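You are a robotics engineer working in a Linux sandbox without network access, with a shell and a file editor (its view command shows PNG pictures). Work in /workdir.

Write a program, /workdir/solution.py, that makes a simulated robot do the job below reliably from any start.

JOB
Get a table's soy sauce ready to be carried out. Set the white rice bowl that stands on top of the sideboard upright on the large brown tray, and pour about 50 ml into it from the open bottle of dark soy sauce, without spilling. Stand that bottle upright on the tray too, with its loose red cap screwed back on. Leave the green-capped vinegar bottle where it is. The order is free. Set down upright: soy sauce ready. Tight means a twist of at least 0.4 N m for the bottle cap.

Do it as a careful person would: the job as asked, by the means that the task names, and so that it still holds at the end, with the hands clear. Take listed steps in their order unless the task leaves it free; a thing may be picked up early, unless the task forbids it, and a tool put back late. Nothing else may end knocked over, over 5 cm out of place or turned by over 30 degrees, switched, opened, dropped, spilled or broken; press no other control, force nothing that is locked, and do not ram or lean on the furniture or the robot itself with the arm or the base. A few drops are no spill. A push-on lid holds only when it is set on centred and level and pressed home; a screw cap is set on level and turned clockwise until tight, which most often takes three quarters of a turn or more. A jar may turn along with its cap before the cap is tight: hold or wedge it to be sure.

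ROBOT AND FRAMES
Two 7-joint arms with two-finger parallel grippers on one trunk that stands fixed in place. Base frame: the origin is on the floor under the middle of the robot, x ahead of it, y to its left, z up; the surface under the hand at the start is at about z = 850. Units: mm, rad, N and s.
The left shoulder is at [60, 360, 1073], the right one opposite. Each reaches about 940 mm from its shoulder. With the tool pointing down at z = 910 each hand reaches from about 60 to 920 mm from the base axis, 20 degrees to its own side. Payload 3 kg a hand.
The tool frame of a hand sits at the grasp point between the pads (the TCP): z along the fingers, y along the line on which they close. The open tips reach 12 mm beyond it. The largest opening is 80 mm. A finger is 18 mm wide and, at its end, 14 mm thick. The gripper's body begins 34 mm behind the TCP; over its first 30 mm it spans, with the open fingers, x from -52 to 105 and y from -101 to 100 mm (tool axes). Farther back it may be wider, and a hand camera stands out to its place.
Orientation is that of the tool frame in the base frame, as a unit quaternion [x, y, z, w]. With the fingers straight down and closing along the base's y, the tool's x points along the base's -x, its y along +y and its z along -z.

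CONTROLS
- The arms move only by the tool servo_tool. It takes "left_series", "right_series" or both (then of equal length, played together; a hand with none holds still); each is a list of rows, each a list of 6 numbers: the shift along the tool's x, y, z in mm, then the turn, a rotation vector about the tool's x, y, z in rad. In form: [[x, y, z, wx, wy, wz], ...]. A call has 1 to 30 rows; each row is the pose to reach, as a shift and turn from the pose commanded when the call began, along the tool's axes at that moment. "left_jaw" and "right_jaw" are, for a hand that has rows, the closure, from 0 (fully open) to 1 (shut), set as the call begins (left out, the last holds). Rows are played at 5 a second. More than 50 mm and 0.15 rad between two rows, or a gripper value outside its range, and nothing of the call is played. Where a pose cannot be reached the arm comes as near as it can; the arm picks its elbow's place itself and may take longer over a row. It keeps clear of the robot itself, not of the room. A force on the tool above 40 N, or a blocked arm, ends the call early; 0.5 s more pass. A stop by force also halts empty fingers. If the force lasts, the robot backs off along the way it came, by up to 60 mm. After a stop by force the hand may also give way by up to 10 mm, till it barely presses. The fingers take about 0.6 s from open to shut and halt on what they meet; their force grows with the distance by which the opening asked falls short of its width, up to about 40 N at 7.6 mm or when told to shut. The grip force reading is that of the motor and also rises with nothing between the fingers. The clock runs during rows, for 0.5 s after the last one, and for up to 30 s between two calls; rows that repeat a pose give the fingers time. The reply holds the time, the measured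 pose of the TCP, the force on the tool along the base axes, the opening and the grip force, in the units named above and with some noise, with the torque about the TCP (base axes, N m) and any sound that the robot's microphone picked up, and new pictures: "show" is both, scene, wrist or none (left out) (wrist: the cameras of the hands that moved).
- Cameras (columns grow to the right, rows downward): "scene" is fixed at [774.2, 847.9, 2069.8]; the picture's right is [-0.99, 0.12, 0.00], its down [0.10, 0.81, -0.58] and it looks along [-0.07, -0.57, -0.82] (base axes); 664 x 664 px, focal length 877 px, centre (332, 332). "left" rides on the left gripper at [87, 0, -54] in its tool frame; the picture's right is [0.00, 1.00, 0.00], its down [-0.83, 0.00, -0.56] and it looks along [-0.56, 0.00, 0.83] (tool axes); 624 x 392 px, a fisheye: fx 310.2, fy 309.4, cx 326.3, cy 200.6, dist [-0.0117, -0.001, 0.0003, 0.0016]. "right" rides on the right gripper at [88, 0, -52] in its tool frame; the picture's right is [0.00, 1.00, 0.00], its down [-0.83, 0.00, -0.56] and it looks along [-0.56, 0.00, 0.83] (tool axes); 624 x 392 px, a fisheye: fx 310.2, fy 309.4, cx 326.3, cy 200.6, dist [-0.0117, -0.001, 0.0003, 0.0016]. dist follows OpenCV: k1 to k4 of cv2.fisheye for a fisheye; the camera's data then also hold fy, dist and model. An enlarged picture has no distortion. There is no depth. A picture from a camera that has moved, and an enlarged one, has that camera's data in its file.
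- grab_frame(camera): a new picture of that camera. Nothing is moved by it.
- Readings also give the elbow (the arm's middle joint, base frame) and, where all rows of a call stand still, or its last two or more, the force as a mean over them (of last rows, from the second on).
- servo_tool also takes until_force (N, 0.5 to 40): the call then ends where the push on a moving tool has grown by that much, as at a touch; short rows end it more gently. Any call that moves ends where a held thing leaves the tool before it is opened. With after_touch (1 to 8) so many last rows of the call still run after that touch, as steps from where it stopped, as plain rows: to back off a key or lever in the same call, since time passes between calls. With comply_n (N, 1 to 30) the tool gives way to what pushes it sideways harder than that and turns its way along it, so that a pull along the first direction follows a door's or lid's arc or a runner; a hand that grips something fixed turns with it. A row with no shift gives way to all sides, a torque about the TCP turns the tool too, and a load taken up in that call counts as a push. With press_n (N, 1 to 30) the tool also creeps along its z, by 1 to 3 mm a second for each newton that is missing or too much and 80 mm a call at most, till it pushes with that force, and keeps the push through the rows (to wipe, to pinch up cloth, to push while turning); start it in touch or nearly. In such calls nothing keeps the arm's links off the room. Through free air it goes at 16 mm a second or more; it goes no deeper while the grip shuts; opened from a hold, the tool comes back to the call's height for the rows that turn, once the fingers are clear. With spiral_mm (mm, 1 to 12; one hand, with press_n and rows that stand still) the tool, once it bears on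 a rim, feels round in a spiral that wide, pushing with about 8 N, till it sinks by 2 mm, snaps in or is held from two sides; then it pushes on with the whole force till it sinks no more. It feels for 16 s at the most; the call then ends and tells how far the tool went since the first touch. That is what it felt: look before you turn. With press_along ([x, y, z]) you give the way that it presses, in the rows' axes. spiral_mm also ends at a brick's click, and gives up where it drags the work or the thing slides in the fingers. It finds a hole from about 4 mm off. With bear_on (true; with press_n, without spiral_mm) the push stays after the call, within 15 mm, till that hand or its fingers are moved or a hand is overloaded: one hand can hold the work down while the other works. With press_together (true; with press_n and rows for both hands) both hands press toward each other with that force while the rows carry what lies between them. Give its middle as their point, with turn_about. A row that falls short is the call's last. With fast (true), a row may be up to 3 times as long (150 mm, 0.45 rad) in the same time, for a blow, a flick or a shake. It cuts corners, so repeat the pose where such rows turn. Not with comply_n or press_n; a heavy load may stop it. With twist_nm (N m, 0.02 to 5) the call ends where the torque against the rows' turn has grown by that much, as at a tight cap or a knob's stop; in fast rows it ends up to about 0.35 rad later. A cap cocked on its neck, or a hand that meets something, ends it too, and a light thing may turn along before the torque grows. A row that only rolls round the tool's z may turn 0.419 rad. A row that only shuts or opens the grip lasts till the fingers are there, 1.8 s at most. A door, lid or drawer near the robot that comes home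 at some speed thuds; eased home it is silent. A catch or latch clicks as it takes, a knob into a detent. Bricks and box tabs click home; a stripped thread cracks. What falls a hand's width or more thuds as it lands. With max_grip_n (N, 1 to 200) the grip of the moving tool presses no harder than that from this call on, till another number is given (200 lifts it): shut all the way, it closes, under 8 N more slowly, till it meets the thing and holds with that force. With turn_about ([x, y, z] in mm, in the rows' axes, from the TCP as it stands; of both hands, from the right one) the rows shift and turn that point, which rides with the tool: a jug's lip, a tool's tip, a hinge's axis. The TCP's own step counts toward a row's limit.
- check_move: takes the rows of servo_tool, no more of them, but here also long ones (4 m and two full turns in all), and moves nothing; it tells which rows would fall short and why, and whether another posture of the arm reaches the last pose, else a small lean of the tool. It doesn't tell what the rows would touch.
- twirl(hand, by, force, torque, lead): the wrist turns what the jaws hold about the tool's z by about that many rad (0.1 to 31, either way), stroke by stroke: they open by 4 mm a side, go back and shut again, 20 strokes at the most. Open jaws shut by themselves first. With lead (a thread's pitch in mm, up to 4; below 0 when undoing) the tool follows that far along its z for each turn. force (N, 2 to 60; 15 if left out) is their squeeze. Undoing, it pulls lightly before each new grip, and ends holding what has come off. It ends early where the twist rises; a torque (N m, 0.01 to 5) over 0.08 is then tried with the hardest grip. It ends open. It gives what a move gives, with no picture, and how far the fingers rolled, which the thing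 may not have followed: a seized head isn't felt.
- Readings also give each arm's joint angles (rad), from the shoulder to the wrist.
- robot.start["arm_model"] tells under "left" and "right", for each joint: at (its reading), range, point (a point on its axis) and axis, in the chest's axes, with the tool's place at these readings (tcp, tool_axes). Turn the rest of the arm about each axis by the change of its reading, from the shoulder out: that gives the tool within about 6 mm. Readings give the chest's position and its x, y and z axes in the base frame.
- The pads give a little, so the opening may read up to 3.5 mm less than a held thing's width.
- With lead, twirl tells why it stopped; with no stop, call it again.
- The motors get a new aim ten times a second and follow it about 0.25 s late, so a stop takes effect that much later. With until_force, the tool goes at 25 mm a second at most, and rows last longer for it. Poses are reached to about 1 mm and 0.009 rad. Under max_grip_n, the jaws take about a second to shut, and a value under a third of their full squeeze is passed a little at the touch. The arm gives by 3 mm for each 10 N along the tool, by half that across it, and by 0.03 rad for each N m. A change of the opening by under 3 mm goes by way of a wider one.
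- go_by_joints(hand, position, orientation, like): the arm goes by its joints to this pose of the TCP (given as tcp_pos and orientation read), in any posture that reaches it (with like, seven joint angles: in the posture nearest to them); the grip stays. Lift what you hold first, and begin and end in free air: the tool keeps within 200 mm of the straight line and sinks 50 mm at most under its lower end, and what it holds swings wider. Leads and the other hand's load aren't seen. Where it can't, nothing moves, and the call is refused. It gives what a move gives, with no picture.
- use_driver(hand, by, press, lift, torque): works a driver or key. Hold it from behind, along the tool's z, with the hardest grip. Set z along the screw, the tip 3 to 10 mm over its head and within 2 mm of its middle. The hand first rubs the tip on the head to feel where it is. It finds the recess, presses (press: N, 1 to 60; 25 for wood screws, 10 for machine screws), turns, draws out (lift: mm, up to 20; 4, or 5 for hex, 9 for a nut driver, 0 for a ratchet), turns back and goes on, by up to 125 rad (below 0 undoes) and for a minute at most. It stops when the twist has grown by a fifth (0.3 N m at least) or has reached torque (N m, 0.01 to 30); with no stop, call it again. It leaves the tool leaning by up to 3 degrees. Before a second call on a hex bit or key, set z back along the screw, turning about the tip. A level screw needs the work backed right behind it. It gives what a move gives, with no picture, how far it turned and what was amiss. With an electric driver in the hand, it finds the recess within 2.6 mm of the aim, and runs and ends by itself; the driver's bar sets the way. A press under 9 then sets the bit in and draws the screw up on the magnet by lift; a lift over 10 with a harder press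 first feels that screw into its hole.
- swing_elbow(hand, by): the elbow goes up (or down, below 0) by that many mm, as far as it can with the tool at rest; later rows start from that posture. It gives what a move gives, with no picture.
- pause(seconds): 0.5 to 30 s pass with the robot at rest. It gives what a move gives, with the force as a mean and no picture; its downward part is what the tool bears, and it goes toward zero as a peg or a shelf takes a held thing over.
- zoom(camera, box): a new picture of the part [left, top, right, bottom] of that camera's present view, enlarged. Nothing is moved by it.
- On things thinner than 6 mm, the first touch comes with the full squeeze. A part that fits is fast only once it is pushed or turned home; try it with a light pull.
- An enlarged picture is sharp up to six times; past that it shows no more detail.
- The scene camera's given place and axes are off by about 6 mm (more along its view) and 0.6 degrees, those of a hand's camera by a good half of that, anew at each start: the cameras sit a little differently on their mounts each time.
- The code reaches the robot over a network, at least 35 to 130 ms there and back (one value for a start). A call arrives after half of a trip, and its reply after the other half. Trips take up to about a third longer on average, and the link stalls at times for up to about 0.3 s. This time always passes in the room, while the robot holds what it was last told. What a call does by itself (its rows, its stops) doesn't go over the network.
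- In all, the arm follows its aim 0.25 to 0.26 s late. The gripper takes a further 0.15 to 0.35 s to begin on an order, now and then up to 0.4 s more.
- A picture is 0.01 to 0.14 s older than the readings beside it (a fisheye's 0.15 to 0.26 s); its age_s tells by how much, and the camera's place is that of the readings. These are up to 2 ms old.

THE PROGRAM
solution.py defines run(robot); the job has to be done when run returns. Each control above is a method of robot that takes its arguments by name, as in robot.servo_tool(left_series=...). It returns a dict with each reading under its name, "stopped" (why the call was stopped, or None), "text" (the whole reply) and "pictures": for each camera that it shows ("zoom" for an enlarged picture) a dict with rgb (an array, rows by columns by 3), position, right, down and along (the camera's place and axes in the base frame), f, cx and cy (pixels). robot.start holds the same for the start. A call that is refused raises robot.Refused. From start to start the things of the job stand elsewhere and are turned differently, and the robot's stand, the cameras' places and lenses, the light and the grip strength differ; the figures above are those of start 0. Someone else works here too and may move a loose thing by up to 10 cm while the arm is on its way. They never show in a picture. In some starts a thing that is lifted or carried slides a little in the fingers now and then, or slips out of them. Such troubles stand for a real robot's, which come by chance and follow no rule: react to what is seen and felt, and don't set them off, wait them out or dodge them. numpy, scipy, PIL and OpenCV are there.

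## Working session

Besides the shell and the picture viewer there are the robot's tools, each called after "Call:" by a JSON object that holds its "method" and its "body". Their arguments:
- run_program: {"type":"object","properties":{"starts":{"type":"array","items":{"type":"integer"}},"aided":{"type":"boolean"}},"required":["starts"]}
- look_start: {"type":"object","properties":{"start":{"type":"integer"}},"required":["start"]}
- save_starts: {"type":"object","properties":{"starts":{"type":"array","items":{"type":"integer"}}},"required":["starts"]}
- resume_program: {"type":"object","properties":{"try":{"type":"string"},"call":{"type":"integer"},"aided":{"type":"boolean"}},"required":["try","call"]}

Start 0 reads:
t: 0.0
left_tcp_pos: [509.7, 283.9, 1205.0]
left_orientation: [0.0, 1.0, 0.0, 0.0]
left_contact_force: [-0.4, 0.2, 0.0]
left_moment: [0.01, -0.03, 0.0]
left_width: 79.6
left_grasp_force: 0.1
left_joint angles: [0.058, -0.332, 0.093, 2.079, 0.031, 1.395, 0.141]
left_elbow: [30.4, 351.4, 1398.8]
right_tcp_pos: [578.3, -241.4, 1212.6]
right_orientation: [0.0, 1.0, 0.0, 0.0]
right_contact_force: [0.6, -0.1, 0.0]
right_moment: [0.03, 0.02, -0.01]
right_width: 80.0
right_grasp_force: 0.2
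right_joint angles: [0.112, -0.098, 0.106, 1.819, 0.01, 1.421, 0.216]
right_elbow: [108.9, -343.2, 1397.3]
chest position: [0.1, -0.0, 1073.2]
chest axes: [[1.0, 0.0, 0.0], [0.0, 1.0, 0.0], [0.0, 0.0, 1.0]]
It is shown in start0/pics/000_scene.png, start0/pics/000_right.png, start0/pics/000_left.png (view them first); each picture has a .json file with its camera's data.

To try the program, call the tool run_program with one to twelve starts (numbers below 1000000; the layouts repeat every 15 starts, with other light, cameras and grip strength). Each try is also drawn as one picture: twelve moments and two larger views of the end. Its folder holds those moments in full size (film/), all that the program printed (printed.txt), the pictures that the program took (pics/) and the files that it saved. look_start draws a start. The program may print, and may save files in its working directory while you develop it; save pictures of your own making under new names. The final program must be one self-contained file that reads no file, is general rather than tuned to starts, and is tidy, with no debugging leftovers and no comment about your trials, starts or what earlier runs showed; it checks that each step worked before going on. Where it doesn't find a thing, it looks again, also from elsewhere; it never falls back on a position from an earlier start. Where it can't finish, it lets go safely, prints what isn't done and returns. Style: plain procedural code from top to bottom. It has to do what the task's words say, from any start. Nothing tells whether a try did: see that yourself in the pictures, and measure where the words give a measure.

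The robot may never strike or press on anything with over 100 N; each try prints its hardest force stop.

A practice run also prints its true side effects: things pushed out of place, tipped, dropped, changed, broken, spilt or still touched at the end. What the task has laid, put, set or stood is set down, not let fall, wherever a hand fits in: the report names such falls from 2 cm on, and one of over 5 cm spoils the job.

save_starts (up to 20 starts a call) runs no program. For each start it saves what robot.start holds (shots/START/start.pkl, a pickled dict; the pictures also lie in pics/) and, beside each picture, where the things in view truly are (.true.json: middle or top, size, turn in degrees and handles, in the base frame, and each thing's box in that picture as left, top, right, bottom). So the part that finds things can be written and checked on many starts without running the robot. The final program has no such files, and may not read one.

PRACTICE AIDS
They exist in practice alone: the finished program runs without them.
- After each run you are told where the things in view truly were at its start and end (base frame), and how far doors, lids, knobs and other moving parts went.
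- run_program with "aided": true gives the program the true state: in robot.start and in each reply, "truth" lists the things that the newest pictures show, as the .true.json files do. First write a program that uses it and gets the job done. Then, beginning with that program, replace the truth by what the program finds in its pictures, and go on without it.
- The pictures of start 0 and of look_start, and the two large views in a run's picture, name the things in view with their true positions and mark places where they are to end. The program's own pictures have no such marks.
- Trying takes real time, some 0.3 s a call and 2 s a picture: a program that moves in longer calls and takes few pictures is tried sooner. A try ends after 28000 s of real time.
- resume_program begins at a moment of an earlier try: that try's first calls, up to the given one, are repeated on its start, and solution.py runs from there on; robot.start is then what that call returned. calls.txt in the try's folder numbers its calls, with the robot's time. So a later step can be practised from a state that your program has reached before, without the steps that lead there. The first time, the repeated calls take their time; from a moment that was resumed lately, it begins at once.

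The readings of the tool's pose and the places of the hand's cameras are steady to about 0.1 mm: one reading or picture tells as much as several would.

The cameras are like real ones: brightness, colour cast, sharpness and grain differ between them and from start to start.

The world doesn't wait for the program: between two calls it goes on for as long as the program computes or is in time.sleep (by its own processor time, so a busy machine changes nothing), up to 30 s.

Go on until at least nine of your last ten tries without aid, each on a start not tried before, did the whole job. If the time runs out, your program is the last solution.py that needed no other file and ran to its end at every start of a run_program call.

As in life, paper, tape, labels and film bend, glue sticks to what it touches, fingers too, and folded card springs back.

```bash
cd /workdir; ls -laR . | head -50; cat start0/pics/*.json; nproc; free -g; python3 -c "import sys,numpy,scipy,cv2,PIL;print(sys.version,numpy.__version__,scipy.__version__,cv2.__version__,PIL.__version__)"
```

```text
.:
total 16
drwxr-xr-x  4 agent agent 4096 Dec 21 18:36 .
drwxr-xr-x 22 root  root  4096 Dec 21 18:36 ..
drwxr-xr-x  2 agent agent 4096 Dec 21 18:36 pics
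drwxr-xr-x  3 agent agent 4096 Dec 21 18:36 start0

./pics:
total 8
drwxr-xr-x 2 agent agent 4096 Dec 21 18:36 .
drwxr-xr-x 4 agent agent 4096 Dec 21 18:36 ..

./start0:
total 12
drwxr-xr-x 3 agent agent 4096 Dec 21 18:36 .
drwxr-xr-x 4 agent agent 4096 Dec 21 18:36 ..
drwxr-xr-x 2 agent agent 4096 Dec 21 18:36 pics

./start0/pics:
total 1072
drwxr-xr-x 2 agent agent   4096 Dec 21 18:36 .
drwxr-xr-x 3 agent agent   4096 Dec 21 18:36 ..
-rw-r--r-- 1 agent agent    267 Jan  1  1970 000_left.json
-rw-r--r-- 1 agent agent 283346 Jan  1  1970 000_left.png
-rw-r--r-- 1 agent agent    267 Jan  1  1970 000_right.json
-rw-r--r-- 1 agent agent 291391 Jan  1  1970 000_right.png
-rw-r--r-- 1 agent agent    191 Jan  1  1970 000_scene.json
-rw-r--r-- 1 agent agent 493549 Jan  1  1970 000_scene.png
{"position": [422.3, 283.6, 1258.4], "right": [0.0012, 1.0, 0.0008], "down": [0.8269, -0.0015, 0.5623], "along": [0.5623, -0.0, -0.8269], "f": 310.2, "cx": 326.3, "cy": 200.6, "fy": 309.4, "dist": [-0.0117, -0.001, 0.0003, 0.0016], "model": "fisheye", "age_s": 0.249}{"position": [490.5, -241.2, 1265.0], "right": [0.001, 1.0, 0.0009], "down": [0.8272, -0.0013, 0.562], "along": [0.562, 0.0002, -0.8272], "f": 310.2, "cx": 326.3, "cy": 200.6, "fy": 309.4, "dist": [-0.0117, -0.001, 0.0003, 0.0016], "model": "fisheye", "age_s": 0.232}{"position": [774.2, 847.9, 2069.8], "right": [-0.9931, 0.1176, 0.0], "down": [0.096, 0.8104, -0.578], "along": [-0.068, -0.574, -0.816], "f": 876.8, "cx": 332.0, "cy": 332.0, "age_s": 0.074}2
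               total        used        free      shared  buff/cache   available
Mem:               3           0           3           0           0           3
Swap:              0           0           0
3.13.15 (main, Aug  5 2026, 12:25:43) [GCC 15.3.0] 2.3.5 1.16.1 4.12.0 12.3.0
```

View /workdir/start0/pics/000_scene.png

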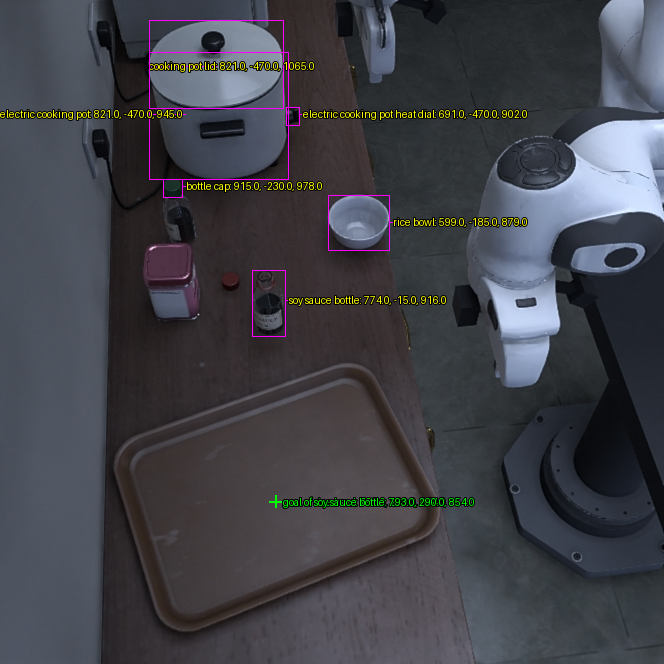

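View /workdir/start0/pics/000_left.png

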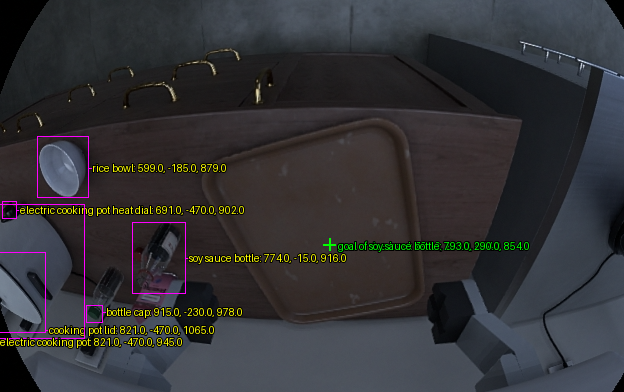

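View /workdir/start0/pics/000_right.png

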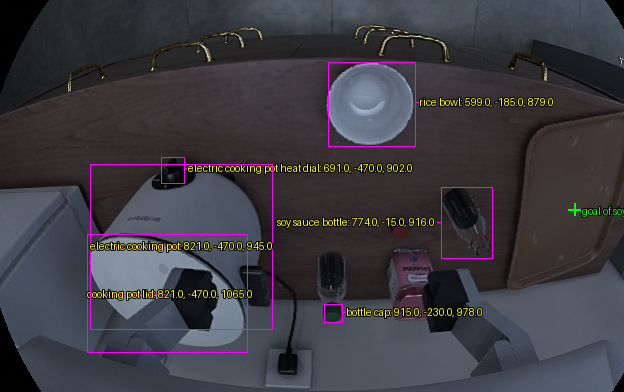

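Call:
{"method": "save_starts", "body": {"starts": [0,1,2,3,4,5,6,7,8,9,10,11,12,13,14,15,16,17,18,19]}}

```text
shots/0: start.pkl, pics/000_scene.true.json, pics/000_right.true.json, pics/000_left.true.json
shots/1: start.pkl, pics/000_scene.true.json, pics/000_right.true.json, pics/000_left.true.json
shots/2: start.pkl, pics/000_scene.true.json, pics/000_right.true.json, pics/000_left.true.json
shots/3: start.pkl, pics/000_scene.true.json, pics/000_right.true.json, pics/000_left.true.json
shots/4: start.pkl, pics/000_scene.true.json, pics/000_right.true.json, pics/000_left.true.json
shots/5: start.pkl, pics/000_scene.true.json, pics/000_right.true.json, pics/000_left.true.json
shots/6: start.pkl, pics/000_scene.true.json, pics/000_right.true.json, pics/000_left.true.json
shots/7: start.pkl, pics/000_scene.true.json, pics/000_right.true.json, pics/000_left.true.json
shots/8: start.pkl, pics/000_scene.true.json, pics/000_right.true.json, pics/000_left.true.json
shots/9: start.pkl, pics/000_scene.true.json, pics/000_right.true.json, pics/000_left.true.json
shots/10: start.pkl, pics/000_scene.true.json, pics/000_right.true.json, pics/000_left.true.json
shots/11: start.pkl, pics/000_scene.true.json, pics/000_right.true.json, pics/000_left.true.json
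shots/12: start.pkl, pics/000_scene.true.json, pics/000_right.true.json, pics/000_left.true.json
shots/13: start.pkl, pics/000_scene.true.json, pics/000_right.true.json, pics/000_left.true.json
shots/14: start.pkl, pics/000_scene.true.json, pics/000_right.true.json, pics/000_left.true.json
shots/15: start.pkl, pics/000_scene.true.json, pics/000_right.true.json, pics/000_left.true.json
shots/16: start.pkl, pics/000_scene.true.json, pics/000_right.true.json, pics/000_left.true.json
shots/17: start.pkl, pics/000_scene.true.json, pics/000_right.true.json, pics/000_left.true.json
shots/18: start.pkl, pics/000_scene.true.json, pics/000_right.true.json, pics/000_left.true.json
shots/19: start.pkl, pics/000_scene.true.json, pics/000_right.true.json, pics/000_left.true.json
```

```bash
cd /workdir; ls -R shots/0; cat shots/0/pics/000_scene.true.json; echo; cat shots/0/pics/000_right.true.json; python3 -c "
import pickle
d=pickle.load(open('shots/0/start.pkl','rb'))
for k,v in d.items():
    if k=='pictures':
        for c,p in v.items(): print(c,{a:(b if a!='rgb' else b.shape) for a,b in p.items()})
    else: print(k,repr(v))
"
```

```text
shots/0:
pics
start.pkl

shots/0/pics:
000_left.json
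000_left.png
000_left.true.json
000_right.json
000_right.png
000_right.true.json
000_scene.json
000_scene.png
000_scene.true.json
{"time_s": 0.0, "things": [{"name": "rice bowl", "centre": [599.0, -185.0, 879.0], "size": [107.0, 107.0, 59.0], "yaw": 113.0, "tilt": 0, "foot_top_z": [850.0, 909.0], "box": [328, 195, 389, 250]}, {"name": "tray", "top": [793.0, 290.0, 854.0], "size": [370.0, 260.0], "yaw": 15.0}, {"name": "soy sauce bottle", "centre": [774.0, -15.0, 916.0], "size": [50.0, 50.0, 133.0], "yaw": 146.0, "tilt": 0, "foot_top_z": [850.0, 983.0], "box": [252, 270, 285, 336]}, {"name": "cooking pot lid", "centre": [821.0, -470.0, 1065.0], "size": [240.0, 236.0, 63.0], "yaw": -90.0, "tilt": 0, "foot_top_z": [1033.0, 1096.0], "handles": [[821.0, -470.0, 1088.0]], "box": [149, 20, 283, 108]}, {"name": "electric cooking pot heat dial", "centre": [691.0, -470.0, 902.0], "handles": [[692.0, -470.0, 902.0]], "moves": "turns", "axis": [-1.0, 0.0, 0.0], "pivot": [701.0, -470.0, 902.0], "now": 210.0, "shut_open": [210.0, 0.0], "box": [286, 107, 299, 125]}, {"name": "bottle cap", "centre": [915.0, -230.0, 978.0], "size": [30.0, 30.0, 16.0], "yaw": 90.0, "tilt": 0, "foot_top_z": [970.0, 986.0], "box": [163, 179, 182, 197]}, {"name": "electric cooking pot", "centre": [821.0, -470.0, 945.0], "size": [300.0, 236.0, 190.0], "yaw": -90.0, "tilt": 0, "foot_top_z": [850.0, 1040.0], "handles": [[821.0, -610.0, 1002.0], [821.0, -330.0, 1002.0]], "box": [149, 52, 288, 179]}]}
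{"time_s": 0.0, "things": [{"name": "rice bowl", "centre": [599.0, -185.0, 879.0], "size": [107.0, 107.0, 59.0], "yaw": 113.0, "tilt": 0, "foot_top_z": [850.0, 909.0], "box": [328, 62, 415, 146]}, {"name": "tray", "top": [793.0, 290.0, 854.0], "size": [370.0, 260.0], "yaw": 15.0}, {"name": "soy sauce bottle", "centre": [774.0, -15.0, 916.0], "size": [50.0, 50.0, 133.0], "yaw": 146.0, "tilt": 0, "foot_top_z": [850.0, 983.0], "box": [441, 187, 492, 258]}, {"name": "cooking pot lid", "centre": [821.0, -470.0, 1065.0], "size": [240.0, 236.0, 63.0], "yaw": -90.0, "tilt": 0, "foot_top_z": [1033.0, 1096.0], "handles": [[821.0, -470.0, 1088.0]], "box": [87, 234, 247, 352]}, {"name": "electric cooking pot heat dial", "centre": [691.0, -470.0, 902.0], "handles": [[692.0, -470.0, 902.0]], "moves": "turns", "axis": [-1.0, 0.0, 0.0], "pivot": [701.0, -470.0, 902.0], "now": 210.0, "shut_open": [210.0, 0.0], "box": [161, 157, 184, 183]}, {"name": "bottle cap", "centre": [915.0, -230.0, 978.0], "size": [30.0, 30.0, 16.0], "yaw": 90.0, "tilt": 0, "foot_top_z": [970.0, 986.0], "box": [324, 304, 342, 322]}, {"name": "electric cooking pot", "centre": [821.0, -470.0, 945.0], "size": [300.0, 236.0, 190.0], "yaw": -90.0, "tilt": 0, "foot_top_z": [850.0, 1040.0], "handles": [[821.0, -610.0, 1002.0], [821.0, -330.0, 1002.0]], "box": [90, 164, 272, 329]}]}stopped None
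text 't: 0.0\nleft_tcp_pos: [509.7, 283.9, 1205.0]\nleft_orientation: [0.0, 1.0, 0.0, 0.0]\nleft_contact_force: [-0.4, 0.2, 0.0]\nleft_moment: [0.01, -0.03, 0.0]\nleft_width: 79.6\nleft_grasp_force: 0.1\nleft_joint angles: [0.058, -0.332, 0.093, 2.079, 0.031, 1.395, 0.141]\nleft_elbow: [30.4, 351.4, 1398.8]\nright_tcp_pos: [578.3, -241.4, 1212.6]\nright_orientation: [0.0, 1.0, 0.0, 0.0]\nright_contact_force: [0.6, -0.1, 0.0]\nright_moment: [0.03, 0.02, -0.01]\nright_width: 80.0\nright_grasp_force: 0.2\nright_joint angles: [0.112, -0.098, 0.106, 1.819, 0.01, 1.421, 0.216]\nright_elbow: [108.9, -343.2, 1397.3]\nchest position: [0.1, -0.0, 1073.2]\nchest axes: [[1.0, 0.0, 0.0], [0.0, 1.0, 0.0], [0.0, 0.0, 1.0]]'
t 0.0
left_tcp_pos [509.7, 283.9, 1205.0]
left_orientation [0.0, 1.0, 0.0, 0.0]
left_contact_force [-0.4, 0.2, 0.0]
left_moment [0.01, -0.03, 0.0]
left_width 79.6
left_grasp_force 0.1
left_joint angles [0.058, -0.332, 0.093, 2.079, 0.031, 1.395, 0.141]
left_elbow [30.4, 351.4, 1398.8]
right_tcp_pos [578.3, -241.4, 1212.6]
right_orientation [0.0, 1.0, 0.0, 0.0]
right_contact_force [0.6, -0.1, 0.0]
right_moment [0.03, 0.02, -0.01]
right_width 80.0
right_grasp_force 0.2
right_joint angles [0.112, -0.098, 0.106, 1.819, 0.01, 1.421, 0.216]
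right_elbow [108.9, -343.2, 1397.3]
chest position [0.1, -0.0, 1073.2]
chest axes [[1.0, 0.0, 0.0], [0.0, 1.0, 0.0], [0.0, 0.0, 1.0]]
scene {'position': array([ 774.2,  847.9, 2069.8]), 'right': array([-0.9931,  0.1176,  0.    ]), 'down': array([ 0.096 ,  0.8104, -0.578 ]), 'along': array([-0.068, -0.574, -0.816]), 'f': 876.8, 'cx': 332.0, 'cy': 332.0, 'age_s': 0.074, 'rgb': (664, 664, 3)}
right {'position': array([ 490.5, -241.2, 1265. ]), 'right': array([1.e-03, 1.e+00, 9.e-04]), 'down': array([ 0.8272, -0.0013,  0.562 ]), 'along': array([ 5.620e-01,  2.000e-04, -8.272e-01]), 'f': 310.2, 'cx': 326.3, 'cy': 200.6, 'fy': 309.4, 'dist': array([-0.0117, -0.001 ,  0.0003,  0.0016]), 'model': 'fisheye', 'age_s': 0.232, 'rgb': (392, 624, 3)}
left {'position': array([ 422.3,  283.6, 1258.4]), 'right': array([1.2e-03, 1.0e+00, 8.0e-04]), 'down': array([ 0.8269, -0.0015,  0.5623]), 'along': array([ 0.5623, -0.    , -0.8269]), 'f': 310.2, 'cx': 326.3, 'cy': 200.6, 'fy': 309.4, 'dist': array([-0.0117, -0.001 ,  0.0003,  0.0016]), 'model': 'fisheye', 'age_s': 0.249, 'rgb': (392, 624, 3)}
arm_model {'left': {'at': [0.05794, -0.33196, 0.09303, 2.07816, 0.03072, 1.39399, 0.1405], 'range': [[-2.86234, 2.86234], [-1.72788, 1.72788], [-2.86234, 2.86234], [0.10472, 3.03687], [-2.86234, 2.86234], [-0.57596, 3.12414], [-3.64774, 2.07694]], 'point': [[60.0, 360.0, 0.0], [60.0, 360.0, 0.0], [-42.8, 366.0, 298.8], [34.3, 353.8, 325.5], [422.6, 296.3, 339.2], [422.6, 296.3, 339.2], [509.7, 284.0, 232.2]], 'axis': [[0.0, 0.0, -1.0], [0.0579, 0.9983, 0.0], [0.3253, -0.0189, -0.9454], [0.1454, 0.9889, 0.0303], [-0.9747, 0.1379, 0.1758], [0.1401, 0.9901, 0.0], [0.0, 0.0, 1.0]], 'slides': [False, False, False, False, False, False, False], 'tcp': [509.7, 284.0, 132.2], 'tool_axes': [[-1.0, 0.0, 0.0],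 [0.0, 1.0, 0.0], [0.0, 0.0, -1.0]]}, 'right': {'at': [0.11188, -0.09704, 0.10664, 1.81793, 0.01047, 1.42035, 0.21642], 'range': [[-2.86234, 2.86234], [-1.72788, 1.72788], [-2.86234, 2.86234], [0.10472, 3.03687], [-2.86234, 2.86234], [-0.57596, 3.12414], [-3.64774, 2.07694]], 'point': [[60.0, -360.0, 0.0], [60.0, -360.0, 0.0], [29.6, -363.4, 314.5], [109.7, -345.6, 322.5], [492.4, -260.5, 346.4], [492.4, -260.5, 346.4], [578.4, -241.6, 239.4]], 'axis': [[0.0, 0.0, 1.0], [-0.1117, 0.9937, 0.0], [-0.0962, -0.0108, 0.9953], [-0.2163, 0.9763, -0.0103], [0.9656, 0.2124, -0.1501], [-0.2148, 0.9767, 0.0], [-0.0001, 0.0, -1.0]], 'slides': [False, False, False, False, False, False, False], 'tcp': [578.4, -241.6, 139.4], 'tool_axes': [[-1.0, 0.0, 0.0001], [0.0, 1.0, 0.0], [-0.0001, 0.0, -1.0]]}}
```

```bash
cd /workdir; mkdir -p w; python3 -c "
import pickle,numpy as np
from PIL import Image
for part in range(3):
    ims=[]
    for s in range(part*6,part*6+6):
        d=pickle.load(open(f'shots/{s}/start.pkl','rb'))
        ims.append(d['pictures']['scene']['rgb'])
    a=np.vstack([np.hstack(ims[:3]),np.hstack(ims[3:])])
    Image.fromarray(a).save(f'w/sheet{part}.png')
"
```

```text
(no output)
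```

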